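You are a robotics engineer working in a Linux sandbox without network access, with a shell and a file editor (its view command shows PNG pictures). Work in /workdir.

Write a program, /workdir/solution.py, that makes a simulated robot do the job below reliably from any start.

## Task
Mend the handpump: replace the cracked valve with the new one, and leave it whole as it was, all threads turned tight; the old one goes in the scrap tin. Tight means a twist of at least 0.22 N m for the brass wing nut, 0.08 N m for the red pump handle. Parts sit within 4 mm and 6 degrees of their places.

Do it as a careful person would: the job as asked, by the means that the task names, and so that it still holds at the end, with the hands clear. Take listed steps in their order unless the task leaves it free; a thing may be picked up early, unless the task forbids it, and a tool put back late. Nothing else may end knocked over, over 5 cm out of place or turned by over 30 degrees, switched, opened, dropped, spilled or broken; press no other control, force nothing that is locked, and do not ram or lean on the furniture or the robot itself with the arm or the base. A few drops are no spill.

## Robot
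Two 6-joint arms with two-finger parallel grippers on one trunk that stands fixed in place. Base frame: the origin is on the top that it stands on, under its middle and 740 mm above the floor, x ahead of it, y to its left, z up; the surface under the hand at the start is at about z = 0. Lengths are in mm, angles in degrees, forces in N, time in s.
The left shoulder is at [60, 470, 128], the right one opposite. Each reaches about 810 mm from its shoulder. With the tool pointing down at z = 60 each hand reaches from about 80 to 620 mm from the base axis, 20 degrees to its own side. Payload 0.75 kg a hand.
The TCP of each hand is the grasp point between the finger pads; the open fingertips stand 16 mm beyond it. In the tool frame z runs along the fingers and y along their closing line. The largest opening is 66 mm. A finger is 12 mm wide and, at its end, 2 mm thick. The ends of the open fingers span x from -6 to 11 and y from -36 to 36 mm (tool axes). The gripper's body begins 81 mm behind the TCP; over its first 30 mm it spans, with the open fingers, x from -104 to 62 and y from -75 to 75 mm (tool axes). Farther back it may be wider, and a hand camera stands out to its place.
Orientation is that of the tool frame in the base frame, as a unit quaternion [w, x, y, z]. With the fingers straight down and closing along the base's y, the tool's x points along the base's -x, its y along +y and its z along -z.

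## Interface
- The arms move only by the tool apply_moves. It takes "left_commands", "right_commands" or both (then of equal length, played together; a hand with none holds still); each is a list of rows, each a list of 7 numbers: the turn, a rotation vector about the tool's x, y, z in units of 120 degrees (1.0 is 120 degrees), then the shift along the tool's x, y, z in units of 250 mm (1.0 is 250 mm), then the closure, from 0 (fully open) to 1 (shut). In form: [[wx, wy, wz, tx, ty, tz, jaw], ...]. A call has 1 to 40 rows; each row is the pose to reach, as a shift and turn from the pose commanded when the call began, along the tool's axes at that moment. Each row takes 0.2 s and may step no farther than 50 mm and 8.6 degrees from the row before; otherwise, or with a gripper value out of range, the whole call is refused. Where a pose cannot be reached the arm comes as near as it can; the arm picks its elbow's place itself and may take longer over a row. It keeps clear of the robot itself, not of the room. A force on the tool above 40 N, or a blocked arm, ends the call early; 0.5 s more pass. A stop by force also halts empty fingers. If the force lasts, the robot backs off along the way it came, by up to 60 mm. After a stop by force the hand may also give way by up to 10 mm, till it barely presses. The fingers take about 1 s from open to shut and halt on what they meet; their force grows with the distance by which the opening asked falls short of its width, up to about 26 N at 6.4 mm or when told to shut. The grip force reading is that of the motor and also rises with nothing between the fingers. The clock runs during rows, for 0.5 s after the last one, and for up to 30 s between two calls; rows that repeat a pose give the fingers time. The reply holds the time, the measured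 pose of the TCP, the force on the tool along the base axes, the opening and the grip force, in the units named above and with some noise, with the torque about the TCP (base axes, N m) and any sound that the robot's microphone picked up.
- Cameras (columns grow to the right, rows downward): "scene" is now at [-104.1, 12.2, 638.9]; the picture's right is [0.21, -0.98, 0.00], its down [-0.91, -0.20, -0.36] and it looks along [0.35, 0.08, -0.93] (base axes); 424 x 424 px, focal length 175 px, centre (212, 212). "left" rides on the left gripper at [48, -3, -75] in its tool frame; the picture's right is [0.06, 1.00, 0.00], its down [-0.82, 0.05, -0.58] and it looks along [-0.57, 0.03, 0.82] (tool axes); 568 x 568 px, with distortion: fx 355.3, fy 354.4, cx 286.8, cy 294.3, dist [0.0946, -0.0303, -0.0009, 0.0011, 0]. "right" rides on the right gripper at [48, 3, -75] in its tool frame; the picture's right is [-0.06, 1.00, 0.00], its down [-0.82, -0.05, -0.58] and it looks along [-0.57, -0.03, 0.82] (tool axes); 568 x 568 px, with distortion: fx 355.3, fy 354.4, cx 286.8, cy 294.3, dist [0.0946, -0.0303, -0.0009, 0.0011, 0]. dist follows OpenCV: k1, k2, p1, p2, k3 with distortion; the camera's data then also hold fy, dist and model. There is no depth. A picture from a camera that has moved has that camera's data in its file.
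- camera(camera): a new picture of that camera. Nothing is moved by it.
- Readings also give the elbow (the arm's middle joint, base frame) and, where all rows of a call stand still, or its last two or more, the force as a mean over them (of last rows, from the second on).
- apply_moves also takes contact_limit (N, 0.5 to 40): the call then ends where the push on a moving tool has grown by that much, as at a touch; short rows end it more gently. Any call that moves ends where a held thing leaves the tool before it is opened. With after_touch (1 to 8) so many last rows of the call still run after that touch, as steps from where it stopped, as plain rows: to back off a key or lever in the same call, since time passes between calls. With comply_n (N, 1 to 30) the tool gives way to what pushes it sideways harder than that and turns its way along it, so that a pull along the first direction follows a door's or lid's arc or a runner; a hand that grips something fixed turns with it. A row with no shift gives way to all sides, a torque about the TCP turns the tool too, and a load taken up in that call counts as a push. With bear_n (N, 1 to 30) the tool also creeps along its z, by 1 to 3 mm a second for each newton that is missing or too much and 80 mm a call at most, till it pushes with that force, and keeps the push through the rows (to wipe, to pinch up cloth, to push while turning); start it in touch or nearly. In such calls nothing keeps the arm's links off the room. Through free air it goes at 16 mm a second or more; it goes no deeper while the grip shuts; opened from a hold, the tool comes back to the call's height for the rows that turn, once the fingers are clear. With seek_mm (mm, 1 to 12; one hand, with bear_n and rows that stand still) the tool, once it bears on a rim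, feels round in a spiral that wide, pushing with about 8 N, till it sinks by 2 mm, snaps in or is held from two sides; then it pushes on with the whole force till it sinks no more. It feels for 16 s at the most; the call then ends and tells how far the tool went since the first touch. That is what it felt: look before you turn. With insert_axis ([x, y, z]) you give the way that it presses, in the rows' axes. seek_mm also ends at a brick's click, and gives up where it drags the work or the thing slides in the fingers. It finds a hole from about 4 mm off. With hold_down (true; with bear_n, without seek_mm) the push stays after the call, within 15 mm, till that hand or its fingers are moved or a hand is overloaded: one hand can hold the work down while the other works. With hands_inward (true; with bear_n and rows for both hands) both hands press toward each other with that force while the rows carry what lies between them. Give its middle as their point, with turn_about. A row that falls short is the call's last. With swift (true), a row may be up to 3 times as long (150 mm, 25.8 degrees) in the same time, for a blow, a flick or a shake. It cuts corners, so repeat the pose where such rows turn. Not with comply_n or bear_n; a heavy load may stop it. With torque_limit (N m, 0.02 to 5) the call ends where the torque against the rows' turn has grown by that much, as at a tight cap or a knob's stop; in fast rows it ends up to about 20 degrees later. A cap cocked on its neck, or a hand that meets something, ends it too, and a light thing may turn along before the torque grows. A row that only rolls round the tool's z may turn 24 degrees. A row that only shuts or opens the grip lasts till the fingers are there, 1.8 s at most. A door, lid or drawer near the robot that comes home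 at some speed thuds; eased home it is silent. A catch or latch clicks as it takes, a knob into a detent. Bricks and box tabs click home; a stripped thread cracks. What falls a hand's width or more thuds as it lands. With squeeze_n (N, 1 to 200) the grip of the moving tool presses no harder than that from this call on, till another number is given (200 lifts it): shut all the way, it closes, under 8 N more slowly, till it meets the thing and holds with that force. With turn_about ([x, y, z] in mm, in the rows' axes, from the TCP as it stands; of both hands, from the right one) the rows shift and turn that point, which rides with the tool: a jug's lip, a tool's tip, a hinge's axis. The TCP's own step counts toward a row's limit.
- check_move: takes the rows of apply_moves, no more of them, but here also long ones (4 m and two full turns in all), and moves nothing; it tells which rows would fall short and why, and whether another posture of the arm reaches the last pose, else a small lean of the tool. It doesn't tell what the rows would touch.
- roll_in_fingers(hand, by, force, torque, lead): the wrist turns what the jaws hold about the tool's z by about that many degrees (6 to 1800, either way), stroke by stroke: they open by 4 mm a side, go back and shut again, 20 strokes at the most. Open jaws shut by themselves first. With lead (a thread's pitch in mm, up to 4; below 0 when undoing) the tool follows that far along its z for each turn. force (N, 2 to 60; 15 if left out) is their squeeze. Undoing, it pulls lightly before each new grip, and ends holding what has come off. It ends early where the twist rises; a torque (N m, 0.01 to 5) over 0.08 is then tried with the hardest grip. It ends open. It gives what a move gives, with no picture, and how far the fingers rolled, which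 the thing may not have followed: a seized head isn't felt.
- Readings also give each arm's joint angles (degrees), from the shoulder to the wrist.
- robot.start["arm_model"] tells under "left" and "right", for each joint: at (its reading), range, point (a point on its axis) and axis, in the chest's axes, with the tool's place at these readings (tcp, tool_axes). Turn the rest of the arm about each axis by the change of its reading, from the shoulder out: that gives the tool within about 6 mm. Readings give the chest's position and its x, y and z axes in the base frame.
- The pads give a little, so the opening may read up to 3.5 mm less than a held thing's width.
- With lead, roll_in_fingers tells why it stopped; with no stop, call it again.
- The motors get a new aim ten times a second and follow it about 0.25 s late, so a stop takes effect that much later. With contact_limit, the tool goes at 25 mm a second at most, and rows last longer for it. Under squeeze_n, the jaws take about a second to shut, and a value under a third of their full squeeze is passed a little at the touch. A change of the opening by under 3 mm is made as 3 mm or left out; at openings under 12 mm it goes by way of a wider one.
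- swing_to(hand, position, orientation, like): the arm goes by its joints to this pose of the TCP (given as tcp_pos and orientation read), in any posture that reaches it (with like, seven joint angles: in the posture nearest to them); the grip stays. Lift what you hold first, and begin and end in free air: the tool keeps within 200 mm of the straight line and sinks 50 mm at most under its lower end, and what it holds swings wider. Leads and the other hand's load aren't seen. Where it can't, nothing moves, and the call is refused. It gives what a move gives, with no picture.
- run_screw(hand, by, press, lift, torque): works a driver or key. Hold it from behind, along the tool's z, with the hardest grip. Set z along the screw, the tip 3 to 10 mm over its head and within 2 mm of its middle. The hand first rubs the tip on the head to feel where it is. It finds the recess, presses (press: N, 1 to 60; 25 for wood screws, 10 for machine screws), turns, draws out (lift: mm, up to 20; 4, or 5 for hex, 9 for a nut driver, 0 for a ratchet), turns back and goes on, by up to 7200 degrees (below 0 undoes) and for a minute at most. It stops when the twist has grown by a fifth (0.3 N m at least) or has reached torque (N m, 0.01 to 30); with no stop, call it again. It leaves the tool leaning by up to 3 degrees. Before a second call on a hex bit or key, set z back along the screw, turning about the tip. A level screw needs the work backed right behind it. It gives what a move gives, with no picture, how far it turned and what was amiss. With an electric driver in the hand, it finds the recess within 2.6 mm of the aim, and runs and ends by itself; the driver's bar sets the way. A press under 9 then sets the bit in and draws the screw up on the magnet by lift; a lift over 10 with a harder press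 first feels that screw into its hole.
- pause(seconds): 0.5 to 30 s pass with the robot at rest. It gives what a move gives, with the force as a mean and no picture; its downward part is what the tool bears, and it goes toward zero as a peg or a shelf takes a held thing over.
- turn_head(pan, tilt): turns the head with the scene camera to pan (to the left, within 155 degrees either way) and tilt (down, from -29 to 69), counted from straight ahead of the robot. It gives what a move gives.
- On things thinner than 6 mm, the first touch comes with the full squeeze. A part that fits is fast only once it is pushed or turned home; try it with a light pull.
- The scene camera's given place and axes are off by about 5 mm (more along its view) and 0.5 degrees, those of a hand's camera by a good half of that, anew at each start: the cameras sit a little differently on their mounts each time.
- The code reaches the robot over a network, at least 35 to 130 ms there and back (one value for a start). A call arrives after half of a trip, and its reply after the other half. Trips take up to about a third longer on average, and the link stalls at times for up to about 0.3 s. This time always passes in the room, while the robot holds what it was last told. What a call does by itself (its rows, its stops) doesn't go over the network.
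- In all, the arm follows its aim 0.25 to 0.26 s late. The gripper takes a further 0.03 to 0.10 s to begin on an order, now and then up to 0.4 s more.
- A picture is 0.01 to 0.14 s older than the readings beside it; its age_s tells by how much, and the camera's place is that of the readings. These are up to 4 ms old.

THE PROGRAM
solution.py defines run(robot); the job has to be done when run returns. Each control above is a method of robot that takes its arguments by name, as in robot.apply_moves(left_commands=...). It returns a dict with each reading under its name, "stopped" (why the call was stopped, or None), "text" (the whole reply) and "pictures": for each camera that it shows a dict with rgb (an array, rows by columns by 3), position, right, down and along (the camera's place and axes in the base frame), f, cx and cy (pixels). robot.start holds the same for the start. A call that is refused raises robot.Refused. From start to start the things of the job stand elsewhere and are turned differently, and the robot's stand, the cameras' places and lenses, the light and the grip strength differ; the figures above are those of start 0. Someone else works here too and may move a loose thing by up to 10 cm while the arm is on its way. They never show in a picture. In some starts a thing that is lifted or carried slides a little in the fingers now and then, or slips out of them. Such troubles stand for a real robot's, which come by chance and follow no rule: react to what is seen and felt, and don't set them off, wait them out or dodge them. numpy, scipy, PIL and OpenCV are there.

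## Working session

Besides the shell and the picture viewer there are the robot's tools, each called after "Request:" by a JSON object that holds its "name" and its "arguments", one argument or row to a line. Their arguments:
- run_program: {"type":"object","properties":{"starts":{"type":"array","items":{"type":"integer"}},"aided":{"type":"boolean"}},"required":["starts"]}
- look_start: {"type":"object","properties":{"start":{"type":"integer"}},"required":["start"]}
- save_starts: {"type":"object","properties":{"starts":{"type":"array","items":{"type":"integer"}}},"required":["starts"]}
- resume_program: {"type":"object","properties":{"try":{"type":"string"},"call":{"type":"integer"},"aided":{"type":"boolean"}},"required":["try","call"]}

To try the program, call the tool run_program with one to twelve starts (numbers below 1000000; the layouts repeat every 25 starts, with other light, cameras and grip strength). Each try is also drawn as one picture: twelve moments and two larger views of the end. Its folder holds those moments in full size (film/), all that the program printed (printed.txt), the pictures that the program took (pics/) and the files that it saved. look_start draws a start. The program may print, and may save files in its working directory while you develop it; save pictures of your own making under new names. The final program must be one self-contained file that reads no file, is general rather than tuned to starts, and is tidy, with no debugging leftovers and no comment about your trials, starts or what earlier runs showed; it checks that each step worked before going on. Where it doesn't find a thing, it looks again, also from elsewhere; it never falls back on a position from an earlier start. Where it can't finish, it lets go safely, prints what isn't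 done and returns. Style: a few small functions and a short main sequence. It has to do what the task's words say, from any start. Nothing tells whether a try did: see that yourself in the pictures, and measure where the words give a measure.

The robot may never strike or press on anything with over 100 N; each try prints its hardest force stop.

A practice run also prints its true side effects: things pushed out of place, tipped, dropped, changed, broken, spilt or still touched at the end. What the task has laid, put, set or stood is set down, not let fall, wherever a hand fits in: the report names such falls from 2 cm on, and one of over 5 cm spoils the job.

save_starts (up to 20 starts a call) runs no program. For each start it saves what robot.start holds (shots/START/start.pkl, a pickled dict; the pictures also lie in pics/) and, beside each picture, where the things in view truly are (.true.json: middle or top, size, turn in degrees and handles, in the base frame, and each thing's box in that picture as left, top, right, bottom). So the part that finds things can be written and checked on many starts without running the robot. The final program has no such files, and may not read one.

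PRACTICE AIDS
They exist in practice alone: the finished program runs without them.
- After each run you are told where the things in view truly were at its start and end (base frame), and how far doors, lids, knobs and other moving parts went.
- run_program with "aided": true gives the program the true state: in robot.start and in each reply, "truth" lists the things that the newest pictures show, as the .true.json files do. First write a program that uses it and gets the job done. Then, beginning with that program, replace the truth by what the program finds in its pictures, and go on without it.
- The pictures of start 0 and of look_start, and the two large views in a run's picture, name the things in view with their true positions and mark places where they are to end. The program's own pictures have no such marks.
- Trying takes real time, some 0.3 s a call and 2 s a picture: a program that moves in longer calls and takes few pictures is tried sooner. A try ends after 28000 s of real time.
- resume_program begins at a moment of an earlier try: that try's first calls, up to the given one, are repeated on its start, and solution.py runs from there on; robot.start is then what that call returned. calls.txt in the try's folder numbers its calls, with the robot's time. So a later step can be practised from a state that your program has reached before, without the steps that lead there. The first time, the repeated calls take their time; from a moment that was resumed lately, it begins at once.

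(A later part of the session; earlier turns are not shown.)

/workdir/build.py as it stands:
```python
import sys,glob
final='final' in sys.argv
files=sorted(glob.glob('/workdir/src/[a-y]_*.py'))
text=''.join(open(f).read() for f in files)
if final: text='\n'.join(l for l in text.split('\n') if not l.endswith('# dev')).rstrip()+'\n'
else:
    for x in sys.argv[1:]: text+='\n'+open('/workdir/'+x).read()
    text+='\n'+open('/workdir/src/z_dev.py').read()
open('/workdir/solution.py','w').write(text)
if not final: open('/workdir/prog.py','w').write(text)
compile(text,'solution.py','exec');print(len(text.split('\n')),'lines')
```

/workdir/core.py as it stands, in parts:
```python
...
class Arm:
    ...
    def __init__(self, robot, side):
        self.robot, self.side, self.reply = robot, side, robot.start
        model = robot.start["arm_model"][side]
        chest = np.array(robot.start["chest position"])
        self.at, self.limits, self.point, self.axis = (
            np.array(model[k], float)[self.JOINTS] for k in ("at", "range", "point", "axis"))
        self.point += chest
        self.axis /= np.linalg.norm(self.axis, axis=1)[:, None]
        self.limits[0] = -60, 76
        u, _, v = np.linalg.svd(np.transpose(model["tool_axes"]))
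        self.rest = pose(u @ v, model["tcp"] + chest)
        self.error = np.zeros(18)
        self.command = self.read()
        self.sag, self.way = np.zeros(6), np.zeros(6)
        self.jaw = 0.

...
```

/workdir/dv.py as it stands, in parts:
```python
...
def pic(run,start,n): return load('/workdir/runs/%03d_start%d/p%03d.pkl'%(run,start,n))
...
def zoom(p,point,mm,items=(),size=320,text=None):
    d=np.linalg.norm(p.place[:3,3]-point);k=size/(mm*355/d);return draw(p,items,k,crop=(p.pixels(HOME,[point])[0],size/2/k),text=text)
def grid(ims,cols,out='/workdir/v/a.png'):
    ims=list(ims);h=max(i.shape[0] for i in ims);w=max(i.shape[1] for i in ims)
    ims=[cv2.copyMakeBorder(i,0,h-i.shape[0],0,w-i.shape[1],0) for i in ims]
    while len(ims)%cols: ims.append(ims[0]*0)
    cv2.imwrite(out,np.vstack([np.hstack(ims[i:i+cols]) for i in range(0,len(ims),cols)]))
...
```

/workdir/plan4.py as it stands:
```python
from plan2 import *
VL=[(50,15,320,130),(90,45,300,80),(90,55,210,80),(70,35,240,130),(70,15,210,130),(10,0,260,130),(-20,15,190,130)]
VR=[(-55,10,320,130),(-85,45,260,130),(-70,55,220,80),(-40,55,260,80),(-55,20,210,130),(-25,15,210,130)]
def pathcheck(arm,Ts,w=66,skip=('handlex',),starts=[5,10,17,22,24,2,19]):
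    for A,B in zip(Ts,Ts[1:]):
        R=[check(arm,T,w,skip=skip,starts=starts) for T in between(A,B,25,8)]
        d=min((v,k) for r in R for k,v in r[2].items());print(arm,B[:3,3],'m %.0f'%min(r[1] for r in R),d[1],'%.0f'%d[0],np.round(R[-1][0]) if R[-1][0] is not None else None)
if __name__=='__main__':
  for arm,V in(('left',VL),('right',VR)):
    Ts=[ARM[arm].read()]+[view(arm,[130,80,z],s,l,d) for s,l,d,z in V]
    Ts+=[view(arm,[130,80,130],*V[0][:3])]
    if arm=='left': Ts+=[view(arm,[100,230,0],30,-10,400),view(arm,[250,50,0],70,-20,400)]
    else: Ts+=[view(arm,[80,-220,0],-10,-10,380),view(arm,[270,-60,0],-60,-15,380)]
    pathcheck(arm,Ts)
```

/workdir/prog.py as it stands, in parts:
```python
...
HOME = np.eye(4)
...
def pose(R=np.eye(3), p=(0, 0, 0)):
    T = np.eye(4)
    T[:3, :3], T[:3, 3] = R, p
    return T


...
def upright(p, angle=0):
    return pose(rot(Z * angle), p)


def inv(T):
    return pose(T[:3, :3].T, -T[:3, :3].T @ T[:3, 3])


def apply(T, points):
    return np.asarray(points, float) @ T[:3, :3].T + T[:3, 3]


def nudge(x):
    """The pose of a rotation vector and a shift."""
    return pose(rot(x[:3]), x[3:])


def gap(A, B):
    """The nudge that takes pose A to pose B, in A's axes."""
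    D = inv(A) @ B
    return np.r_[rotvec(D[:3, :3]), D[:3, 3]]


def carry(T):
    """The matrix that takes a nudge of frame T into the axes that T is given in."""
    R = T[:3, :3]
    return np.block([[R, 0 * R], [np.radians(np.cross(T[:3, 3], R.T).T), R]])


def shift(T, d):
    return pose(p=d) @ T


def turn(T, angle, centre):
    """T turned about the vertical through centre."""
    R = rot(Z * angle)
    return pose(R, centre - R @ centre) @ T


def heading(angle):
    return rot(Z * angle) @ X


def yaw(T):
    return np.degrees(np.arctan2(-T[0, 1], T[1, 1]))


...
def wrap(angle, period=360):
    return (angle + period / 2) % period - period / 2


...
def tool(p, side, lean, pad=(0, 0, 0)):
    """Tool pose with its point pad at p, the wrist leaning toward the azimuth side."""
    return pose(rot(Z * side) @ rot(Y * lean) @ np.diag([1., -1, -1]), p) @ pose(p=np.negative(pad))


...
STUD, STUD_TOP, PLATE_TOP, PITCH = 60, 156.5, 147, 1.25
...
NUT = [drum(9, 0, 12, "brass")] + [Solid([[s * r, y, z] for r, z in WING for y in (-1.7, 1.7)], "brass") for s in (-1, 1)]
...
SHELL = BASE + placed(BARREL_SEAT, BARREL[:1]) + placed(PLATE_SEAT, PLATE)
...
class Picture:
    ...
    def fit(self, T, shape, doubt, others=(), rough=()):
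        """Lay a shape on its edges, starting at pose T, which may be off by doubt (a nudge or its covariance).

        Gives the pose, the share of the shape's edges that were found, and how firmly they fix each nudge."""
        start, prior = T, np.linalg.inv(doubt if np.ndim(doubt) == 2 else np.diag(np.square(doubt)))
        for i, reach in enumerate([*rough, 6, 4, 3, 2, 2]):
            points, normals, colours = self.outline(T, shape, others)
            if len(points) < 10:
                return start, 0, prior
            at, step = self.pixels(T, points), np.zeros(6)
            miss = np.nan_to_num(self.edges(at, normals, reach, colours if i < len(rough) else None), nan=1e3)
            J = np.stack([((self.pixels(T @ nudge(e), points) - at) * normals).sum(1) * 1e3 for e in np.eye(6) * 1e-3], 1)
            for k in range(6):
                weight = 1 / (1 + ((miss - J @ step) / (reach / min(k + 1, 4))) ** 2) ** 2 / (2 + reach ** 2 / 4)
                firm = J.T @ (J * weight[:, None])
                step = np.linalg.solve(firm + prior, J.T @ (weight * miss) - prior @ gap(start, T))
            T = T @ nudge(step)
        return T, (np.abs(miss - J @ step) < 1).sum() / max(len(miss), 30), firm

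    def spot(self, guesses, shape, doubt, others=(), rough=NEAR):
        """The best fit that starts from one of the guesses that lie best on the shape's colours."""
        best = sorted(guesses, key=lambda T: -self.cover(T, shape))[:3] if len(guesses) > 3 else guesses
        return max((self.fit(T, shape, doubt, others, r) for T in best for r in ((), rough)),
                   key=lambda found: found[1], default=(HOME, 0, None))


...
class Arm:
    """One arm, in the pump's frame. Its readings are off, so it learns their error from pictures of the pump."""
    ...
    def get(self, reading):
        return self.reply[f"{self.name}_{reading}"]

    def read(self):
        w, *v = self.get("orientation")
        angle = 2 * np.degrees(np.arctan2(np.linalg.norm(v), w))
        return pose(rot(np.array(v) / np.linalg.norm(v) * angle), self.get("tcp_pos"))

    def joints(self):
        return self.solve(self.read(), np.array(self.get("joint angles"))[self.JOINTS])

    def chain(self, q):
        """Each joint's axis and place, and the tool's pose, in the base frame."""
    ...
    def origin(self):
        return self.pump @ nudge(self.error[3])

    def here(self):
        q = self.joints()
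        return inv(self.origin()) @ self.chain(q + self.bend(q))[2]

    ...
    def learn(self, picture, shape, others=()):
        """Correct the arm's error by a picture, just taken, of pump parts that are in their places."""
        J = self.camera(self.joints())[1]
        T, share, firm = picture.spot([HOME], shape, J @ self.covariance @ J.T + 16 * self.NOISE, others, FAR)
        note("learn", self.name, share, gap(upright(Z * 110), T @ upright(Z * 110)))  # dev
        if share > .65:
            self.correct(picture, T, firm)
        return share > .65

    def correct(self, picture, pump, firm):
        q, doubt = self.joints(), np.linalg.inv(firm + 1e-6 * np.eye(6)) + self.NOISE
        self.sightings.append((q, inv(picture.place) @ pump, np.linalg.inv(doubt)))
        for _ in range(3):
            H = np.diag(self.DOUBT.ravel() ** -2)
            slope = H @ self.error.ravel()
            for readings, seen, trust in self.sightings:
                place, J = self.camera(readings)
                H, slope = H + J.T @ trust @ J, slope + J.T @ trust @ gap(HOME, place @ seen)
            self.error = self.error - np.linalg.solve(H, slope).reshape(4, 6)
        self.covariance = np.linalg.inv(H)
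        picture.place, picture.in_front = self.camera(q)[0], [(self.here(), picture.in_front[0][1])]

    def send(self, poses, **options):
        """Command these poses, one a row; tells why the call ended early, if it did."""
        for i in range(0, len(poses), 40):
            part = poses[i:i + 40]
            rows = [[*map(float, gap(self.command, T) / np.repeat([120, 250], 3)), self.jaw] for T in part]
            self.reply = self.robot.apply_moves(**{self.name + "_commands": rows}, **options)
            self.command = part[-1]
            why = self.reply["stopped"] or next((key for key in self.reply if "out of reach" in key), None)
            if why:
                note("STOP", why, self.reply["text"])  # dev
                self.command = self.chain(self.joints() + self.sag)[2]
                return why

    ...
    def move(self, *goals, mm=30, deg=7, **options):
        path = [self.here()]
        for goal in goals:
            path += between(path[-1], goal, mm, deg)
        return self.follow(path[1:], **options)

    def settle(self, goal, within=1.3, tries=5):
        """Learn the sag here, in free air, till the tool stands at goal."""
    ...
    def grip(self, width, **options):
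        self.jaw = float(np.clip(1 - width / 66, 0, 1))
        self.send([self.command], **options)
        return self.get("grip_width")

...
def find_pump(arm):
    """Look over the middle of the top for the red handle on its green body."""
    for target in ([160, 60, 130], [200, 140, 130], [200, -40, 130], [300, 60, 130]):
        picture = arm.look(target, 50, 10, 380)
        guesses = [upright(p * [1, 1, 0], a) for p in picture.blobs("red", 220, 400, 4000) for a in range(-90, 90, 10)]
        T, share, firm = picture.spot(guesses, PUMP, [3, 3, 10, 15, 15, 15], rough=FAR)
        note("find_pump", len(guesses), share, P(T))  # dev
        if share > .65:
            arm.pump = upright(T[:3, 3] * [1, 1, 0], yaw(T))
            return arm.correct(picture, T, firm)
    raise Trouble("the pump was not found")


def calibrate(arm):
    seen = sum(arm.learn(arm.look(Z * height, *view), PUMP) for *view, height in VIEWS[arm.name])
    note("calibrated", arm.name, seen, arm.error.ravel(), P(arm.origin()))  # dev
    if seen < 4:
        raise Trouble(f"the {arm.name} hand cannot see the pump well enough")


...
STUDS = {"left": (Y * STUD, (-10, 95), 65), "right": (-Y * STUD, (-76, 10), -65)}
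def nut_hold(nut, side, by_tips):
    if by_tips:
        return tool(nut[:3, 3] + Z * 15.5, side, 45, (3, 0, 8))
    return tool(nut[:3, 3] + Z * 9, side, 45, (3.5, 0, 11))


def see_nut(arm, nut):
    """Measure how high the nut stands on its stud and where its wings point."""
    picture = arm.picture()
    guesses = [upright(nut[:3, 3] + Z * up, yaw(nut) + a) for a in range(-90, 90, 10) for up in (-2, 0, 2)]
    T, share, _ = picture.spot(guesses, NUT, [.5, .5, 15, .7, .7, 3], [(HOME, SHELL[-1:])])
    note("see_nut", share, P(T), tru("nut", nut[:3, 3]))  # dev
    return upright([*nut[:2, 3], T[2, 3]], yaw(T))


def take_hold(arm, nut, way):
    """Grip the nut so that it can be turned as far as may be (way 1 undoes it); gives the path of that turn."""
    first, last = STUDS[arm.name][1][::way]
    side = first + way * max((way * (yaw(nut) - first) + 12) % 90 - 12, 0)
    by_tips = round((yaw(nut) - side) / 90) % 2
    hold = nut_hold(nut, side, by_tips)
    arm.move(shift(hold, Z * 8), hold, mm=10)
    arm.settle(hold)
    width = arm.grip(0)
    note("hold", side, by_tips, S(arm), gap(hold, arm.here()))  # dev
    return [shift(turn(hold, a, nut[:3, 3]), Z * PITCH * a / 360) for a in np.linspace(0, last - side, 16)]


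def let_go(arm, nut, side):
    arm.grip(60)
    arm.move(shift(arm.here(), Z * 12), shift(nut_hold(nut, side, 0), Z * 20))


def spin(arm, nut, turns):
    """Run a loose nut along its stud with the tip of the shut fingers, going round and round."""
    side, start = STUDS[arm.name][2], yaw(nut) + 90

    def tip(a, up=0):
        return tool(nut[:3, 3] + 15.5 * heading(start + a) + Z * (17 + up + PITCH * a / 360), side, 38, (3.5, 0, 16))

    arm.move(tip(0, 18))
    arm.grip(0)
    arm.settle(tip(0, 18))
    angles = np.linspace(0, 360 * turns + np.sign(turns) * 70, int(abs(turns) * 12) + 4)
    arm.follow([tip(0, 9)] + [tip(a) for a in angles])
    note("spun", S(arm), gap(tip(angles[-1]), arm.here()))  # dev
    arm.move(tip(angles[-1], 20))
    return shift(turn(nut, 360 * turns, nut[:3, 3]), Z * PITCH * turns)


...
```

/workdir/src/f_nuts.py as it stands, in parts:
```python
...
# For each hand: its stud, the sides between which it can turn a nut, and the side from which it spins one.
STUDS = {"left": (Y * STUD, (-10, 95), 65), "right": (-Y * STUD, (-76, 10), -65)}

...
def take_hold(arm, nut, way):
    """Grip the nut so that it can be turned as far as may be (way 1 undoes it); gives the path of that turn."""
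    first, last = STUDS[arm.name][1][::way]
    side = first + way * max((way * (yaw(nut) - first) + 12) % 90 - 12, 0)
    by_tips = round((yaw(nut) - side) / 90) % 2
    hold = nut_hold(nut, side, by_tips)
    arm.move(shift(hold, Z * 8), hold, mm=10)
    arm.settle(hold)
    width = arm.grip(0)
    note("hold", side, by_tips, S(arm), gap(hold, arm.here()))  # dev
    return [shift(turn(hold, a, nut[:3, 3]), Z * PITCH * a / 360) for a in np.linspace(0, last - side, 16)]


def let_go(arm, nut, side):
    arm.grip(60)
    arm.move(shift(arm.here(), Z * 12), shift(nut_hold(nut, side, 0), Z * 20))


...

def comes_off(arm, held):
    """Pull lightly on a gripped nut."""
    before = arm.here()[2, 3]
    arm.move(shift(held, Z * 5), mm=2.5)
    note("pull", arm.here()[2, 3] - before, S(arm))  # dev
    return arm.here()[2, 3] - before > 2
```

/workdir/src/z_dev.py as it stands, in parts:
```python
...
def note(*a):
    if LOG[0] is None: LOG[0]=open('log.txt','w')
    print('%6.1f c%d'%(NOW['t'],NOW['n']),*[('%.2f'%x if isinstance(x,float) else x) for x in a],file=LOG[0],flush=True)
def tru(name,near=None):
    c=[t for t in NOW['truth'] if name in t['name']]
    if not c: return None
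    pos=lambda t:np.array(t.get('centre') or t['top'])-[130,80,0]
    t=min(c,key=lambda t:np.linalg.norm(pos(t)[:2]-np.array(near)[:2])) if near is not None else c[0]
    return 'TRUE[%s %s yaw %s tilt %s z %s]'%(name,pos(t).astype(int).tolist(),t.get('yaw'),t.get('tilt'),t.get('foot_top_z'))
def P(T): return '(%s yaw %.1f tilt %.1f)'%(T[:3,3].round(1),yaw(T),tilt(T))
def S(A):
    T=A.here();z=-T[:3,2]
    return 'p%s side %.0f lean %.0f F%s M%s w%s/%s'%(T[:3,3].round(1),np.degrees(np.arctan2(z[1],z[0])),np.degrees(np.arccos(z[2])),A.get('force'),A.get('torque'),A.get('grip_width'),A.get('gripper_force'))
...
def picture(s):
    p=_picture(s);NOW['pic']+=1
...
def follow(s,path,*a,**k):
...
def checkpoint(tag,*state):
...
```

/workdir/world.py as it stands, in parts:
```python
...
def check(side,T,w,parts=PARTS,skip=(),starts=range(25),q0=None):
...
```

```bash
cd /workdir
python3 - <<'E'
s=open('src/d_arm.py').read()
s=s.replace("self.command = self.chain(self.joints() + self.sag)[2]\n                return why","self.command = self.read()\n                return why")
s=s.replace('note("STOP", why, self.reply["text"])','note("STOP", why[:110])')
s=s.replace("T, share, firm = picture.spot([HOME]","T, share, doubt = picture.spot([HOME]").replace("self.correct(picture, T, firm)","self.correct(picture, T, HOME, doubt)")
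old=s[s.index("    def correct"):s.index("        for _ in range(3):\n            H")]
s=s.replace(old,'''    def correct(self, picture, seen, true, doubt):
        """Take in that the picture shows a thing at the pose seen which truly is at true, give or take doubt."""
        q, doubt = self.joints(), carry(true) @ doubt @ carry(true).T + self.NOISE
        self.sightings.append((q, inv(picture.place) @ seen @ inv(true), np.linalg.inv(doubt)))
''').replace("for readings, seen, trust in self.sightings","for readings, pump, trust in self.sightings").replace("gap(HOME, place @ seen)","gap(HOME, place @ pump)")
open('src/d_arm.py','w').write(s)
s=open('src/c_pictures.py').read()
s=s.replace("and how firmly they fix each nudge.","and the covariance that they alone leave.").replace("return start, 0, prior","return start, 0, None").replace("max(len(miss), 30), firm","max(len(miss), 30), np.linalg.inv(firm + 1e-6 * np.eye(6))")
open('src/c_pictures.py','w').write(s)
s=open('src/e_survey.py').read()
s=s.replace("T, share, firm =","T, share, doubt =").replace("arm.correct(picture, T, firm)","arm.correct(picture, T, HOME, doubt)")
open('src/e_survey.py','w').write(s)
s=open('src/f_nuts.py').read()
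old=s[s.index("    T, share, _ = picture.spot(guesses, NUT"):s.index("def take_hold")]
s=s.replace(old,'''    T, share, doubt = picture.spot(guesses, NUT, [.5, .5, 15, 1, 1, 3], [(HOME, SHELL[-1:])])
    note("see_nut", share, P(T), tru("nut", nut[:3, 3]))  # dev
    seen, nut = inv(picture.place) @ T, upright([*nut[:2, 3], T[2, 3]], yaw(T))
    arm.correct(picture, T, nut, doubt + np.diag([1, 1, 1e4, 0, 0, 1e4]))
    return upright([*nut[:2, 3], (picture.place @ seen)[2, 3]], yaw(T))


''')
s=s.replace("def spin(arm, nut, turns):","def spin(arm, nut, turns, R=17.5, H=14, N=12):").replace("15.5 * heading","R * heading").replace("(17 + up","(H + up").replace("abs(turns) * 12","abs(turns) * N")
open('src/f_nuts.py','w').write(s)
E
cat > x2.py <<'E'
def spin_trial(arm):
    stud,(lo,hi),sp=STUDS[arm.name]
    nut=upright(stud+Z*PLATE_TOP,90)
    arm.move(shift(nut_hold(nut,lo,0),Z*80),shift(nut_hold(nut,lo,0),Z*20));arm.grip(60)
    nut=see_nut(arm,nut)
    for i in range(2):
        path=take_hold(arm,nut,1);arm.follow(path);let_go(arm,nut,lo if i==0 else sp);nut=see_nut(arm,nut)
    for R,H,N in((17.5,14,12),(16,14,18),(19,14,12),(17.5,12,12),(19,12,8)):
      for k in range(2):
        n=2 if nut[2,3]<150.3 else -2
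        z0=nut[2,3];nut=spin(arm,nut,n,R,H,N);let_go(arm,nut,sp);nut=see_nut(arm,shift(nut,-Z*n*.5));note('RESULT',arm.name,R,H,N,n,(nut[2,3]-z0)/1.25)
    arm.move(shift(arm.here(),Z*100))
def run(robot):
    left,right=Arm(robot,'left'),Arm(robot,'right')
    find_pump(left)
    calibrate(left)
    import os
    if int(os.getcwd().split('start')[1])%2==0: return spin_trial(left)
    left.move(tool([130,230,330],50,10))
    right.pump=left.origin();calibrate(right);spin_trial(right)
E
python3 build.py x2.py
```

```text
631 lines
```

Request:
{"name": "run_program", "arguments": {
  "starts": [0,3],
  "aided": true
}}

```text
start 0: the program ran to its end; ended at 187 s after 112 calls; force stops 0; side effects: none; picture: runs/020_start0/film.png
truly, at the start (base frame, mm): new valve middle [65.0, 251.0, 11.0], turned -73.0 degrees; pump barrel middle [105.0, 80.0, 85.0], turned -90.0 degrees; pump head plate middle [130.0, 80.0, 141.0], turned -90.0 degrees; brass wing nut middle [130.0, 140.0, 158.0], turned -90.0 degrees; brass wing nut middle [130.0, 20.0, 158.0], turned -90.0 degrees; red pump handle middle [130.0, 80.0, 215.0], turned -90.0 degrees; cis scrap top [20.0, -144.0, 4.0], turned -77.0 degrees; leaflet middle [411.0, 381.0, 133.0], turned -81.0 degrees; press ring middle [280.0, -160.0, 18.0], turned -98.0 degrees
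truly, at the end (base frame, mm): new valve middle [65.0, 251.0, 11.0], turned -73.0 degrees; pump barrel middle [105.0, 80.0, 85.0], turned -90.0 degrees; pump piston middle [131.0, 80.0, 131.0], turned -66.0 degrees; pump head plate middle [130.0, 79.0, 141.0], turned -89.0 degrees; brass wing nut middle [130.0, 140.0, 161.0], turned -32.0 degrees; brass wing nut middle [130.0, 20.0, 158.0], turned -90.0 degrees; red pump handle middle [130.0, 79.0, 215.0], turned -66.0 degrees; cis scrap top [20.0, -144.0, 4.0], turned -77.0 degrees; leaflet middle [411.0, 381.0, 133.0], turned -81.0 degrees; scrap tin middle [20.0, -144.0, 15.0], turned -77.0 degrees; press ring middle [280.0, -160.0, 18.0], turned -98.0 degrees
t 186.7

start 3: the program ran to its end; ended at 205 s after 134 calls; force stops 1, the hardest at 46 N; side effects: none; picture: runs/020_start3/film.png
truly, at the start (base frame, mm): new valve middle [39.0, 303.0, 11.0], turned 21.0 degrees; pump barrel middle [105.0, 80.0, 85.0], turned -90.0 degrees; pump piston middle [130.0, 80.0, 130.0], turned -90.0 degrees; pump head plate middle [130.0, 80.0, 141.0], turned -90.0 degrees; brass wing nut middle [130.0, 140.0, 158.0], turned -90.0 degrees; brass wing nut middle [130.0, 20.0, 158.0], turned -90.0 degrees; red pump handle middle [130.0, 80.0, 215.0], turned -90.0 degrees; cis scrap top [113.0, -212.0, 4.0], turned -92.0 degrees; leaflet middle [433.0, 263.0, 133.0], turned -91.0 degrees; press ring middle [280.0, -160.0, 18.0], turned -98.0 degrees; scrap tin middle [113.0, -212.0, 15.0], turned -92.0 degrees
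truly, at the end (base frame, mm): new valve middle [39.0, 303.0, 11.0], turned 21.0 degrees; pump barrel middle [105.0, 80.0, 85.0], turned -90.0 degrees; pump piston middle [130.0, 80.0, 130.0], turned -90.0 degrees; pump head plate middle [130.0, 81.0, 141.0], turned -89.0 degrees; brass wing nut middle [130.0, 140.0, 158.0], turned -90.0 degrees; brass wing nut middle [130.0, 20.0, 162.0], turned -85.0 degrees; red pump handle middle [130.0, 80.0, 215.0], turned -90.0 degrees; cis scrap top [113.0, -212.0, 4.0], turned -92.0 degrees; leaflet middle [433.0, 263.0, 133.0], turned -91.0 degrees; press ring middle [280.0, -160.0, 18.0], turned -98.0 degrees; scrap tin middle [113.0, -212.0, 15.0], turned -92.0 degrees
t 205.2
```

```bash
cd /workdir && for s in 0 3; do grep "RESULT\|STOP\|Error" runs/020_start$s/log.txt; grep see_nut runs/020_start$s/log.txt | cut -c1-130| sed 's/TRUE\[nut/T[/; s/  */ /g'; done
```

```text
  61.0 c41 RESULT left 17.50 14 12 2 1.21
  74.3 c48 RESULT left 17.50 14 12 2 1.43
  90.2 c56 RESULT left 16 14 18 -2 -1.18
 107.3 c65 RESULT left 16 14 18 2 1.22
 121.1 c73 RESULT left 19 14 12 -2 -0.57
 135.0 c81 RESULT left 19 14 12 2 0.71
 147.5 c88 RESULT left 17.50 12 12 -2 -0.51
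 162.2 c97 RESULT left 17.50 12 12 2 1.01
 173.4 c104 RESULT left 19 12 8 -2 -0.39
 185.0 c111 RESULT left 19 12 8 -2 -1.29
 22.4 c19 see_nut 0.78 ([ -0.5 60.1 147.5] yaw 90.9 tilt 0.1) T[ [0, 60, 158] yaw -90.0 tilt 0 z [147.0, 170.0]]
 35.4 c26 see_nut 0.74 ([ -0.5 60. 147.8] yaw 3.5 tilt 0.0) T[ [0, 60, 159] yaw 4.0 tilt 0 z [147.0, 170.0]]
 46.5 c32 see_nut 0.89 ([ 0.3 59.6 147.4] yaw -85.0 tilt 0.1) T[ [0, 60, 159] yaw 95.0 tilt 0 z [148.0, 171.0]]
 61.0 c41 see_nut 0.77 ([ -0.4 60. 148.9] yaw -17.1 tilt 0.1) T[ [0, 60, 160] yaw 163.0 tilt 0 z [149.0, 172.0]]
 74.3 c48 see_nut 0.80 ([ -0.1 59.9 150.7] yaw -18.1 tilt 0.0) T[ [0, 60, 162] yaw 162.0 tilt 0 z [150.0, 173.0]]
 90.2 c56 see_nut 0.79 ([ 0.4 59.9 149.2] yaw -54.0 tilt 0.0) T[ [0, 60, 161] yaw -54.0 tilt 0 z [149.0, 172.0]]
 107.3 c65 see_nut 0.84 ([ 0.1 59.9 150.7] yaw -33.2 tilt 0.1) T[ [0, 60, 162] yaw -33.0 tilt 0 z [151.0, 174.0]]
 121.1 c73 see_nut 0.84 ([ 0.3 59.8 150. ] yaw -34.3 tilt 0.0) T[ [0, 60, 161] yaw -33.0 tilt 0 z [149.0, 172.0]]
 135.0 c81 see_nut 0.76 ([ 0.1 59.7 150.9] yaw -13.6 tilt 0.0) T[ [0, 60, 162] yaw -13.0 tilt 0 z [151.0, 174.0]]
 147.5 c88 see_nut 0.81 ([ 0.7 59.9 150.3] yaw -50.8 tilt 0.1) T[ [0, 60, 162] yaw 129.0 tilt 0 z [150.0, 173.0]]
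 162.2 c97 see_nut 0.81 ([ -0.1 60.1 151.6] yaw -45.4 tilt 0.1) T[ [0, 60, 163] yaw 135.0 tilt 0 z [151.0, 174.0]]
 173.4 c104 see_nut 0.78 ([ 0.5 59.6 151.1] yaw -35.8 tilt 0.1) T[ [0, 60, 162] yaw -36.0 tilt 0 z [151.0, 174.0]]
 185.0 c111 see_nut 0.75 ([ -0.1 59.9 149.5] yaw -31.6 tilt 0.0) T[ [0, 60, 161] yaw -32.0 tilt 0 z [149.0, 172.0]]
  81.3 c58 RESULT right 17.50 14 12 2 0.71
  93.8 c65 RESULT right 17.50 14 12 2 0.62
 111.4 c76 RESULT right 16 14 18 2 0.33
 126.5 c84 RESULT right 16 14 18 2 0.45
 139.5 c92 RESULT right 19 14 12 2 0.95
 152.1 c99 RESULT right 19 14 12 -2 -1.28
 166.5 c108 RESULT right 17.50 12 12 2 0.10
 179.2 c115 RESULT right 17.50 12 12 2 0.47
 192.3 c125 RESULT right 19 12 8 2 0.47
 199.8 c129 STOP stopped in row 17 (right hand): the force on the tool passed its limit at 46 N (the readings are from after th
 203.4 c133 RESULT right 19 12 8 -2 -0.52
 38.5 c32 see_nut 0.85 ([ -0. -59.6 146.6] yaw 90.0 tilt 0.2) T[ [0, -60, 158] yaw -90.0 tilt 0 z [147.0, 170.0]]
 55.8 c43 see_nut 0.82 ([ -0.4 -59.7 147. ] yaw 101.0 tilt 0.1) T[ [0, -60, 158] yaw -80.0 tilt 0 z [147.0, 170.0]]
 68.0 c50 see_nut 0.83 ([ -0. -60. 147.3] yaw 168.8 tilt 0.1) T[ [0, -60, 159] yaw -12.0 tilt 0 z [147.0, 170.0]]
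 81.3 c58 see_nut 0.83 ([ 0.1 -60.2 148.1] yaw -117.8 tilt 0.1) T[ [0, -60, 160] yaw -118.0 tilt 0 z [148.0, 171.0]]
 93.8 c65 see_nut 0.80 ([ -0. -60. 148.9] yaw -149.8 tilt 0.1) T[ [0, -60, 161] yaw -150.0 tilt 0 z [149.0, 172.0]]
 111.4 c76 see_nut 0.80 ([ 0.1 -59.8 149.3] yaw -166.6 tilt 0.1) T[ [0, -60, 161] yaw 13.0 tilt 0 z [150.0, 173.0]]
 126.5 c84 see_nut 0.86 ([ 0. -60. 149.9] yaw -116.3 tilt 0.1) T[ [0, -60, 161] yaw 63.0 tilt 0 z [150.0, 173.0]]
 139.5 c92 see_nut 0.83 ([ 0.1 -60. 151.1] yaw -127.8 tilt 0.1) T[ [0, -60, 162] yaw 52.0 tilt 0 z [151.0, 174.0]]
 152.1 c99 see_nut 0.83 ([ 0.1 -60.1 149.5] yaw -133.3 tilt 0.2) T[ [0, -60, 161] yaw 46.0 tilt 0 z [150.0, 173.0]]
 166.5 c108 see_nut 0.87 ([ -0. -60. 149.6] yaw -122.8 tilt 0.1) T[ [0, -60, 161] yaw 57.0 tilt 0 z [150.0, 173.0]]
 179.2 c115 see_nut 0.78 ([ -0.1 -60.1 150.2] yaw -115.5 tilt 0.1) T[ [0, -60, 162] yaw -116.0 tilt 0 z [150.0, 173.0]]
 192.3 c125 see_nut 0.82 ([ -0.1 -60.1 150.8] yaw -130.4 tilt 0.1) T[ [0, -60, 162] yaw 49.0 tilt 0 z [151.0, 174.0]]
 203.4 c133 see_nut 0.81 ([ 0.2 -59.8 150.1] yaw -84.9 tilt 0.1) T[ [0, -60, 162] yaw -85.0 tilt 0 z [150.0, 173.0]]
```

```bash
cd /workdir && cat > x2.py <<'E'
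def spin_trial(arm):
    stud,(lo,hi),sp=STUDS[arm.name]
    nut=upright(stud+Z*PLATE_TOP,90)
    arm.move(shift(nut_hold(nut,lo,0),Z*80),shift(nut_hold(nut,lo,0),Z*20));arm.grip(60)
    nut=see_nut(arm,nut)
    for i in range(2):
        path=take_hold(arm,nut,1);arm.follow(path);let_go(arm,nut,lo if i==0 else sp);nut=see_nut(arm,nut)
    start=yaw(nut)+90
    def tip(a,up=0): return tool(nut[:3,3]+16*heading(start+a)+Z*(14+up),sp,40,(3.5,0,16))
    arm.move(tip(0,18));arm.grip(0);arm.settle(tip(0,18));arm.follow([tip(0,9),tip(0)])
    for a in range(30,750,30):
        arm.follow([tip(a-15),tip(a)]);p=apply(arm.here(),[3.5,0,16])-nut[:3,3]
        t=[t for t in NOW['truth'] if 'nut' in t['name'] and abs(t['centre'][1]-80-stud[1])<20][0]
        note('LAP cmd %4.0f tip %4.0f r %4.1f h %4.1f nut %4.0f ahead %4.0f'%(wrap(start+a),np.degrees(np.arctan2(p[1],p[0])),np.hypot(*p[:2]),p[2],t['yaw'],(t['yaw']-np.degrees(np.arctan2(p[1],p[0]))+20)%180-20),arm.get('force'))
        if a>360: arm.picture()
    arm.move(shift(arm.here(),Z*100))
def run(robot):
    left,right=Arm(robot,'left'),Arm(robot,'right')
    find_pump(left)
    calibrate(left)
    return spin_trial(left)
E
python3 build.py x2.py
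```

```text
632 lines
```

Request:
{"name": "run_program", "arguments": {
  "starts": [0],
  "aided": true
}}

```text
start 0: the program ran to its end; ended at 81 s after 75 calls; force stops 0; side effects: none; picture: runs/021_start0/film.png
truly, at the start (base frame, mm): new valve middle [65.0, 251.0, 11.0], turned -73.0 degrees; pump barrel middle [105.0, 80.0, 85.0], turned -90.0 degrees; pump head plate middle [130.0, 80.0, 141.0], turned -90.0 degrees; brass wing nut middle [130.0, 140.0, 158.0], turned -90.0 degrees; brass wing nut middle [130.0, 20.0, 158.0], turned -90.0 degrees; red pump handle middle [130.0, 80.0, 215.0], turned -90.0 degrees; cis scrap top [20.0, -144.0, 4.0], turned -77.0 degrees; leaflet middle [411.0, 381.0, 133.0], turned -81.0 degrees; press ring middle [280.0, -160.0, 18.0], turned -98.0 degrees
truly, at the end (base frame, mm): new valve middle [65.0, 251.0, 11.0], turned -73.0 degrees; pump barrel middle [105.0, 80.0, 85.0], turned -90.0 degrees; pump head plate middle [130.0, 80.0, 141.0], turned -90.0 degrees; brass wing nut middle [130.0, 140.0, 160.0], turned 157.0 degrees; brass wing nut middle [130.0, 20.0, 158.0], turned -90.0 degrees; red pump handle middle [130.0, 80.0, 215.0], turned -65.0 degrees; cis scrap top [20.0, -144.0, 4.0], turned -77.0 degrees; leaflet middle [411.0, 381.0, 133.0], turned -81.0 degrees; scrap tin middle [20.0, -144.0, 15.0], turned -77.0 degrees; press ring middle [280.0, -160.0, 18.0], turned -98.0 degrees
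t 80.8
```

```bash
cd /workdir && grep "LAP\|STOP\|Error" runs/021_start0/log.txt | cut -c12-; python3 - <<'E'
from dv import *
grid([zoom(pic(21,0,n),np.array([0,60,160]),70,size=250) for n in range(12,24)],6)
E
```

```text
LAP cmd   35 tip   36 r 16.1 h 13.1 nut   94 ahead   58 [1.0, -1.7, 0.1]
LAP cmd   65 tip   61 r 16.7 h 13.8 nut   94 ahead   33 [1.0, -1.4, 0.6]
LAP cmd   95 tip   79 r 16.6 h 13.2 nut   98 ahead   19 [3.6, -3.0, 0.5]
LAP cmd  125 tip  103 r 14.9 h 12.2 nut  131 ahead   28 [3.6, 0.7, 0.2]
LAP cmd  155 tip  143 r 15.9 h 11.4 nut  171 ahead   28 [-1.1, 4.3, -0.2]
LAP cmd -175 tip  174 r 15.5 h 10.8 nut -161 ahead   25 [-0.8, 3.8, 0.0]
LAP cmd -145 tip -161 r 17.8 h 11.2 nut -136 ahead   25 [-2.5, 7.5, 0.4]
LAP cmd -115 tip -137 r 18.1 h 12.5 nut -111 ahead   26 [-4.5, 4.9, 1.1]
LAP cmd  -85 tip -123 r 17.3 h 12.9 nut  -93 ahead   30 [-7.6, 8.0, 3.7]
LAP cmd  -55 tip -122 r 17.3 h 13.1 nut  -91 ahead   31 [-10.8, 1.1, -0.4]
LAP cmd  -25 tip  -82 r 10.3 h 18.0 nut  -48 ahead   34 [-3.8, -0.3, 4.3]
LAP cmd    5 tip    9 r 15.0 h 12.2 nut  -47 ahead  124 [0.8, -2.1, 0.7]
LAP cmd   35 tip   39 r 15.7 h 13.0 nut  -47 ahead   94 [0.8, -2.5, 0.4]
LAP cmd   65 tip   62 r 17.0 h 12.5 nut  -47 ahead   71 [1.6, -0.7, 0.5]
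LAP cmd   95 tip   90 r 17.7 h 13.0 nut  -47 ahead   43 [1.2, -1.5, 0.1]
LAP cmd  125 tip  108 r 15.8 h 12.2 nut  -46 ahead   26 [3.3, -0.4, 0.3]
LAP cmd  155 tip  139 r 16.0 h 11.5 nut  -13 ahead   28 [0.5, 4.0, -1.1]
LAP cmd -175 tip  176 r 16.4 h 11.8 nut   20 ahead   24 [-1.2, 3.4, -0.5]
LAP cmd -145 tip -160 r 17.9 h 11.8 nut   49 ahead   29 [-3.1, 7.6, 1.4]
LAP cmd -115 tip -137 r 18.0 h 13.3 nut   69 ahead   26 [-4.3, 4.6, 0.5]
LAP cmd  -85 tip -123 r 17.5 h 13.5 nut   87 ahead   30 [-6.8, 7.3, 1.3]
LAP cmd  -55 tip -122 r 17.3 h 13.6 nut   90 ahead   32 [-9.7, 0.7, -0.8]
LAP cmd  -25 tip  -71 r 10.1 h 18.6 nut  151 ahead   42 [-4.1, -4.0, 4.1]
LAP cmd    5 tip   14 r 11.1 h 14.2 nut  157 ahead  143 [-1.5, 1.2, 2.1]
```

View /workdir/v/a.png

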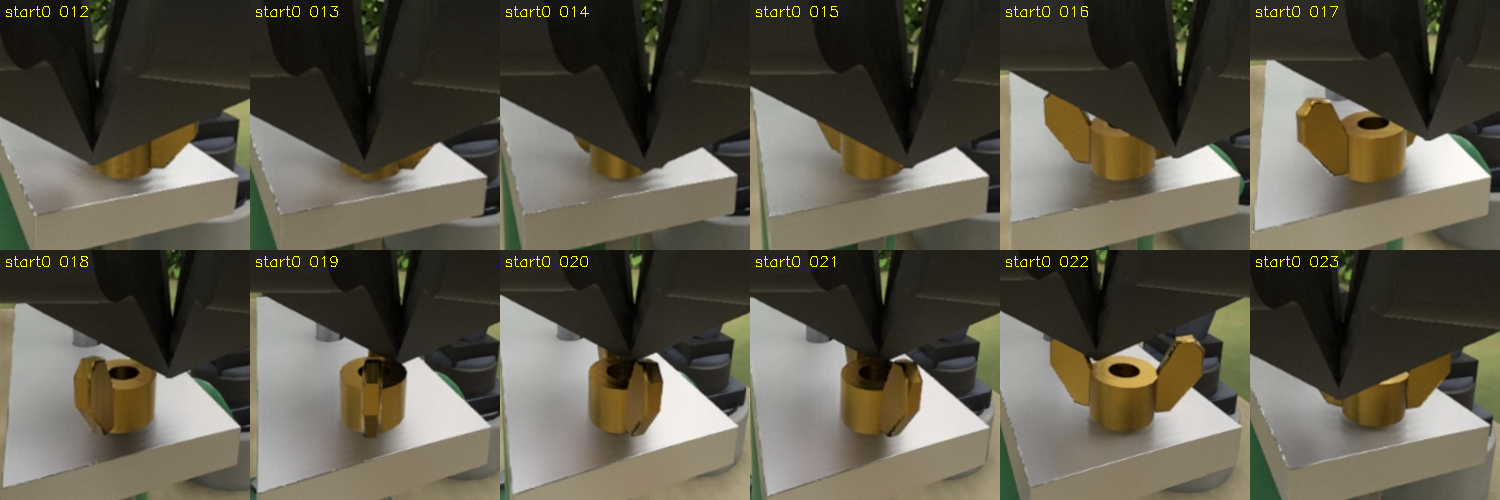

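```bash
cd /workdir && cat > t7.py <<'E'
from plan4 import *
for side,y,azs in(('left',140,(-10,-5,0,5,95,100)),('right',20,(-82,-78,-5,0,5,10))):
  for lean in (45,50,55):
    out=[]
    for a in azs:
        R=[check(side,at([130,y,z],a,lean,(3.5,0,11)),54,skip=('handlex','plate','studs'),starts=[5,10,17,24,22]) for z in(156,166,178)]
        d=min((v,k) for r in R for k,v in r[2].items());out.append('az%d m%.0f %s %.0f'%(a,min(r[1] for r in R),d[1],d[0]))
    print(side,lean,' | '.join(out))
E
python3 t7.py
```

```text
left 45 az-10 m17 handle -7 | az-5 m18 handle -4 | az0 m19 handle -1 | az5 m20 handle 1 | az95 m3 handle 33 | az100 m-1 handle 31
left 50 az-10 m18 handle -4 | az-5 m20 handle -1 | az0 m21 handle 2 | az5 m22 handle 4 | az95 m4 handle 34 | az100 m-0 handle 33
left 55 az-10 m15 leaf17 -10 | az-5 m18 leaf17 -10 | az0 m21 leaf17 -9 | az5 m23 leaf17 -10 | az95 m5 barrel 36 | az100 m-0 barrel 34
right 45 az-82 m1 handle 32 | az-78 m2 handle 30 | az-5 m10 handle 1 | az0 m10 handle -1 | az5 m9 handle -4 | az10 m8 handle -7
right 50 az-82 m1 handle 33 | az-78 m3 handle 32 | az-5 m12 handle 4 | az0 m11 handle 2 | az5 m10 handle -1 | az10 m6 handle -4
right 55 az-82 m-46 table -48 | az-78 m4 barrel 33 | az-5 m13 leaf10 0 | az0 m12 leaf10 -5 | az5 m10 leaf10 -2 | az10 m4 leaf10 -4
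```

```bash
cd /workdir && cat > t7.py <<'E'
from plan4 import *
for side,y,azs in(('left',140,(0,20,40,95)),('right',20,(-78,0,5))):
  for lean in (45,48,50):
    out=[]
    for a in azs:
        R=[check(side,at([130,y,z],a,lean,(3.5,0,11)),52,skip=('handlex','plate','studs'),starts=[5,10,17,24,22]) for z in(156,172)]
        out.append('az%d m%.0f handle %.0f leaf %.0f'%(a,min(r[1] for r in R),min(r[2]['handle'] for r in R),min(v for r in R for k,v in r[2].items() if 'leaf' in k)))
    print(side,lean,' | '.join(out))
E
python3 t7.py; python3 - <<'E'
s=open('src/f_nuts.py').read()
old=s[s.index("def let_go"):s.index("def comes_off")]
s=s.replace(old,'''def let_go(arm):
    arm.grip(52)
    arm.move(arm.here() @ pose(p=-Z * 8))


def spin(arm, nut, halves, R=16, H=14):
    """Run a loose nut along its stud by so many half turns, pushing a wing round with the shut fingertips."""
    side, way = STUDS[arm.name][2], np.sign(halves)

    def tip(angle, height):
        return tool(nut[:3, 3] + R * heading(side + way * angle) + Z * height, side, 45, (3.5, 0, 16))

    start = (way * (yaw(nut) - side) + 60) % 180 - 110
    arm.move(tip(start, 32))
    arm.grip(0)
    arm.settle(tip(start, 32), 2)
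    path = []
    for i in range(abs(halves)):
        low, high = np.array([H, 32]) + way * i * PITCH / 2
        path += [tip(start, high), tip(start, low + 4)] + [tip(a, low) for a in np.linspace(start, 110, 8)]
        path += [tip(105, high - 4), tip(90, high)]
        start = -100
    arm.follow(path)
    return shift(upright(nut[:3, 3], side + way * 125), Z * halves * PITCH / 2)


''').replace("(-10, 95), 65","(0, 95), 60").replace("(-76, 10), -65","(-77, 5), -50").replace("+ 12) % 90 - 12","+ 15) % 90 - 15")
s=s.replace("arm.move(shift(hold, Z * 8), hold, mm=10)","arm.move(hold @ pose(p=-Z * 8), hold, mm=10)").replace("arm.settle(hold)","arm.settle(hold, 1.8)").replace("last - side, 16)","last - side, 13)")
open('src/f_nuts.py','w').write(s)
E
cat > x1.py <<'E'
def back(arm,nut,side):
    arm.move(nut_hold(nut,side,0)@pose(p=-Z*25));arm.grip(52)
def nut_trial(arm):
    stud,(lo,hi),sp=STUDS[arm.name]
    nut=upright(stud+Z*PLATE_TOP,90)
    arm.move(nut_hold(nut,sp,0)@pose(p=-Z*100));back(arm,nut,sp)
    nut=see_nut(arm,nut)
    path=take_hold(arm,nut,1);arm.follow(path);note('turned',S(arm));let_go(arm)
    nut=see_nut(arm,nut)
    for n in (6,6):
        z0=nut[2,3];nut=spin(arm,nut,n);y0=yaw(nut);back(arm,nut,sp);nut=see_nut(arm,nut);note('RESULT',n/2,(nut[2,3]-z0)/1.25,wrap(yaw(nut)-y0,180))
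    checkpoint('spun'+arm.name,arm,nut)
    for i in range(12):
        path=take_hold(arm,nut,1);arm.follow(path);note('turned',S(arm),tru('nut',stud))
        if comes_off(arm,path[-1]): break
        arm.move(path[-1]);let_go(arm);nut=see_nut(arm,nut)
    else: return
    note('FREE',tru('nut',stud))
    hover=shift(path[-1],Z*8);arm.move(hover);arm.settle(hover)
    p=arm.picture();g=[upright(stud+Z*(STUD_TOP+8+u),a) for a in range(0,180,10) for u in(-2,0,2)]
    T,share,_=p.spot(g,NUT,[5,5,15,2,2,3]);note('inhand',share,P(T),tru('nut',stud))
    held=inv(arm.here())@T
    goal=upright(stud+Z*(STUD_TOP+3),yaw(T))@inv(held);arm.move(goal,mm=3);arm.settle(goal,.7,8)
    note('hover',P(arm.here()@held),tru('nut',stud))
    p=arm.picture();T,share,_=p.spot([arm.here()@held],NUT,[5,5,15,2,2,3]);note('inhand',share,P(T),tru('nut',stud))
    arm.move(shift(goal,-Z*6),mm=2);note('down',P(arm.here()@held),S(arm),tru('nut',stud))
    arm.picture()
    for a in range(1,4):
        arm.follow([shift(turn(goal,-(hi-lo)/3*(a-1+k/5),stud),-Z*7) for k in range(1,6)]);note('on',P(arm.here()@held),S(arm),tru('nut',stud))
    arm.picture()
    end=arm.here()
    if comes_off(arm,end): note('NOT ON',tru('nut',stud));arm.picture();return
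    arm.move(end);let_go(arm);nut=see_nut(arm,shift(nut,-Z*.5))
    for i in range(2):
        path=take_hold(arm,nut,-1);arm.follow(path);note('turned',S(arm),tru('nut',stud));let_go(arm);nut=see_nut(arm,nut)
    z0=nut[2,3];n=-int((z0-148)/.625);nut=spin(arm,nut,n);y0=yaw(nut);back(arm,nut,sp);nut=see_nut(arm,nut);note('RESULT',n/2,(nut[2,3]-z0)/1.25,wrap(yaw(nut)-y0,180))
    for i in range(12):
        path=take_hold(arm,nut,-1);m0=arm.get('torque')[2];tight=False
        for k in range(1,13,1 if nut[2,3]<147.7 else 3):
            arm.follow(path[k:k+(1 if nut[2,3]<147.7 else 3)]);note('tighten',S(arm),tru('nut',stud))
            if arm.get('torque')[2]-m0>.42: tight=True;break
        arm.move(arm.here());let_go(arm);nut=see_nut(arm,nut)
        if tight: break
    arm.move(arm.here()@pose(p=-Z*80))
def run(robot):
    left,right=Arm(robot,'left'),Arm(robot,'right')
    find_pump(left)
    calibrate(left)
    import os
    if int(os.getcwd().split('start')[1])%2==0: return nut_trial(left)
    left.move(tool([130,230,330],50,10))
    right.pump=left.origin();calibrate(right);nut_trial(right)
E
python3 build.py x1.py
```

```text
left 45 az0 m19 handle 1 leaf 24 | az20 m23 handle 9 leaf 28 | az40 m24 handle 17 leaf 47 | az95 m3 handle 34 leaf 91
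left 48 az0 m20 handle 3 leaf 13 | az20 m24 handle 11 leaf 17 | az40 m25 handle 19 leaf 41 | az95 m4 handle 36 leaf 90
left 50 az0 m21 handle 4 leaf 6 | az20 m25 handle 12 leaf 10 | az40 m26 handle 20 leaf 35 | az95 m4 handle 36 leaf 89
right 45 az-78 m2 handle 32 leaf 107 | az0 m10 handle 1 leaf 32 | az5 m9 handle -2 leaf 32
right 48 az-78 m3 handle 33 leaf 107 | az0 m11 handle 3 leaf 21 | az5 m10 handle -1 leaf 20
right 50 az-78 m3 handle 34 leaf 107 | az0 m11 handle 4 leaf 13 | az5 m10 handle 1 leaf 12
667 lines
```

Request:
{"name": "run_program", "arguments": {
  "starts": [0,3],
  "aided": true
}}

```text
start 0: the program ran to its end; ended at 258 s after 167 calls; force stops 0; side effects: none; picture: runs/022_start0/film.png
truly, at the start (base frame, mm): new valve middle [65.0, 251.0, 11.0], turned -73.0 degrees; pump barrel middle [105.0, 80.0, 85.0], turned -90.0 degrees; pump head plate middle [130.0, 80.0, 141.0], turned -90.0 degrees; brass wing nut middle [130.0, 140.0, 158.0], turned -90.0 degrees; brass wing nut middle [130.0, 20.0, 158.0], turned -90.0 degrees; red pump handle middle [130.0, 80.0, 215.0], turned -90.0 degrees; cis scrap top [20.0, -144.0, 4.0], turned -77.0 degrees; leaflet middle [411.0, 381.0, 133.0], turned -81.0 degrees; press ring middle [280.0, -160.0, 18.0], turned -98.0 degrees
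truly, at the end (base frame, mm): new valve middle [65.0, 251.0, 11.0], turned -73.0 degrees; pump barrel middle [105.0, 80.0, 85.0], turned -90.0 degrees; pump piston middle [130.0, 80.0, 130.0], turned -90.0 degrees; pump head plate middle [130.0, 80.0, 141.0], turned -90.0 degrees; brass wing nut middle [130.0, 140.0, 165.0], turned -176.0 degrees; brass wing nut middle [130.0, 20.0, 158.0], turned -90.0 degrees; red pump handle middle [130.0, 80.0, 215.0], turned -90.0 degrees; cis scrap top [20.0, -144.0, 4.0], turned -77.0 degrees; scrap tin middle [20.0, -144.0, 15.0], turned -77.0 degrees; leaflet middle [411.0, 381.0, 133.0], turned -81.0 degrees; press ring middle [280.0, -160.0, 18.0], turned -98.0 degrees
t 257.4

start 3: the program ran to its end; ended at 249 s after 181 calls; force stops 2, the hardest at 51 N; side effects: none; picture: runs/022_start3/film.png
truly, at the start (base frame, mm): new valve middle [39.0, 303.0, 11.0], turned 21.0 degrees; pump barrel middle [105.0, 80.0, 85.0], turned -90.0 degrees; pump piston middle [130.0, 80.0, 130.0], turned -90.0 degrees; pump head plate middle [130.0, 80.0, 141.0], turned -90.0 degrees; brass wing nut middle [130.0, 140.0, 158.0], turned -90.0 degrees; brass wing nut middle [130.0, 20.0, 158.0], turned -90.0 degrees; red pump handle middle [130.0, 80.0, 215.0], turned -90.0 degrees; cis scrap top [113.0, -212.0, 4.0], turned -92.0 degrees; leaflet middle [433.0, 263.0, 133.0], turned -91.0 degrees; press ring middle [280.0, -160.0, 18.0], turned -98.0 degrees; scrap tin middle [113.0, -212.0, 15.0], turned -92.0 degrees
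truly, at the end (base frame, mm): new valve middle [39.0, 303.0, 11.0], turned 21.0 degrees; pump barrel middle [105.0, 80.0, 85.0], turned -90.0 degrees; pump piston middle [130.0, 80.0, 130.0], turned -90.0 degrees; pump head plate middle [130.0, 81.0, 141.0], turned -91.0 degrees; brass wing nut middle [130.0, 140.0, 158.0], turned -90.0 degrees; brass wing nut middle [130.0, 20.0, 163.0], turned 174.0 degrees; red pump handle middle [130.0, 80.0, 215.0], turned -90.0 degrees; cis scrap top [113.0, -212.0, 4.0], turned -92.0 degrees; press ring middle [280.0, -160.0, 18.0], turned -98.0 degrees; scrap tin middle [113.0, -212.0, 15.0], turned -92.0 degrees; leaflet middle [433.0, 263.0, 133.0], turned -91.0 degrees
t 248.5
```

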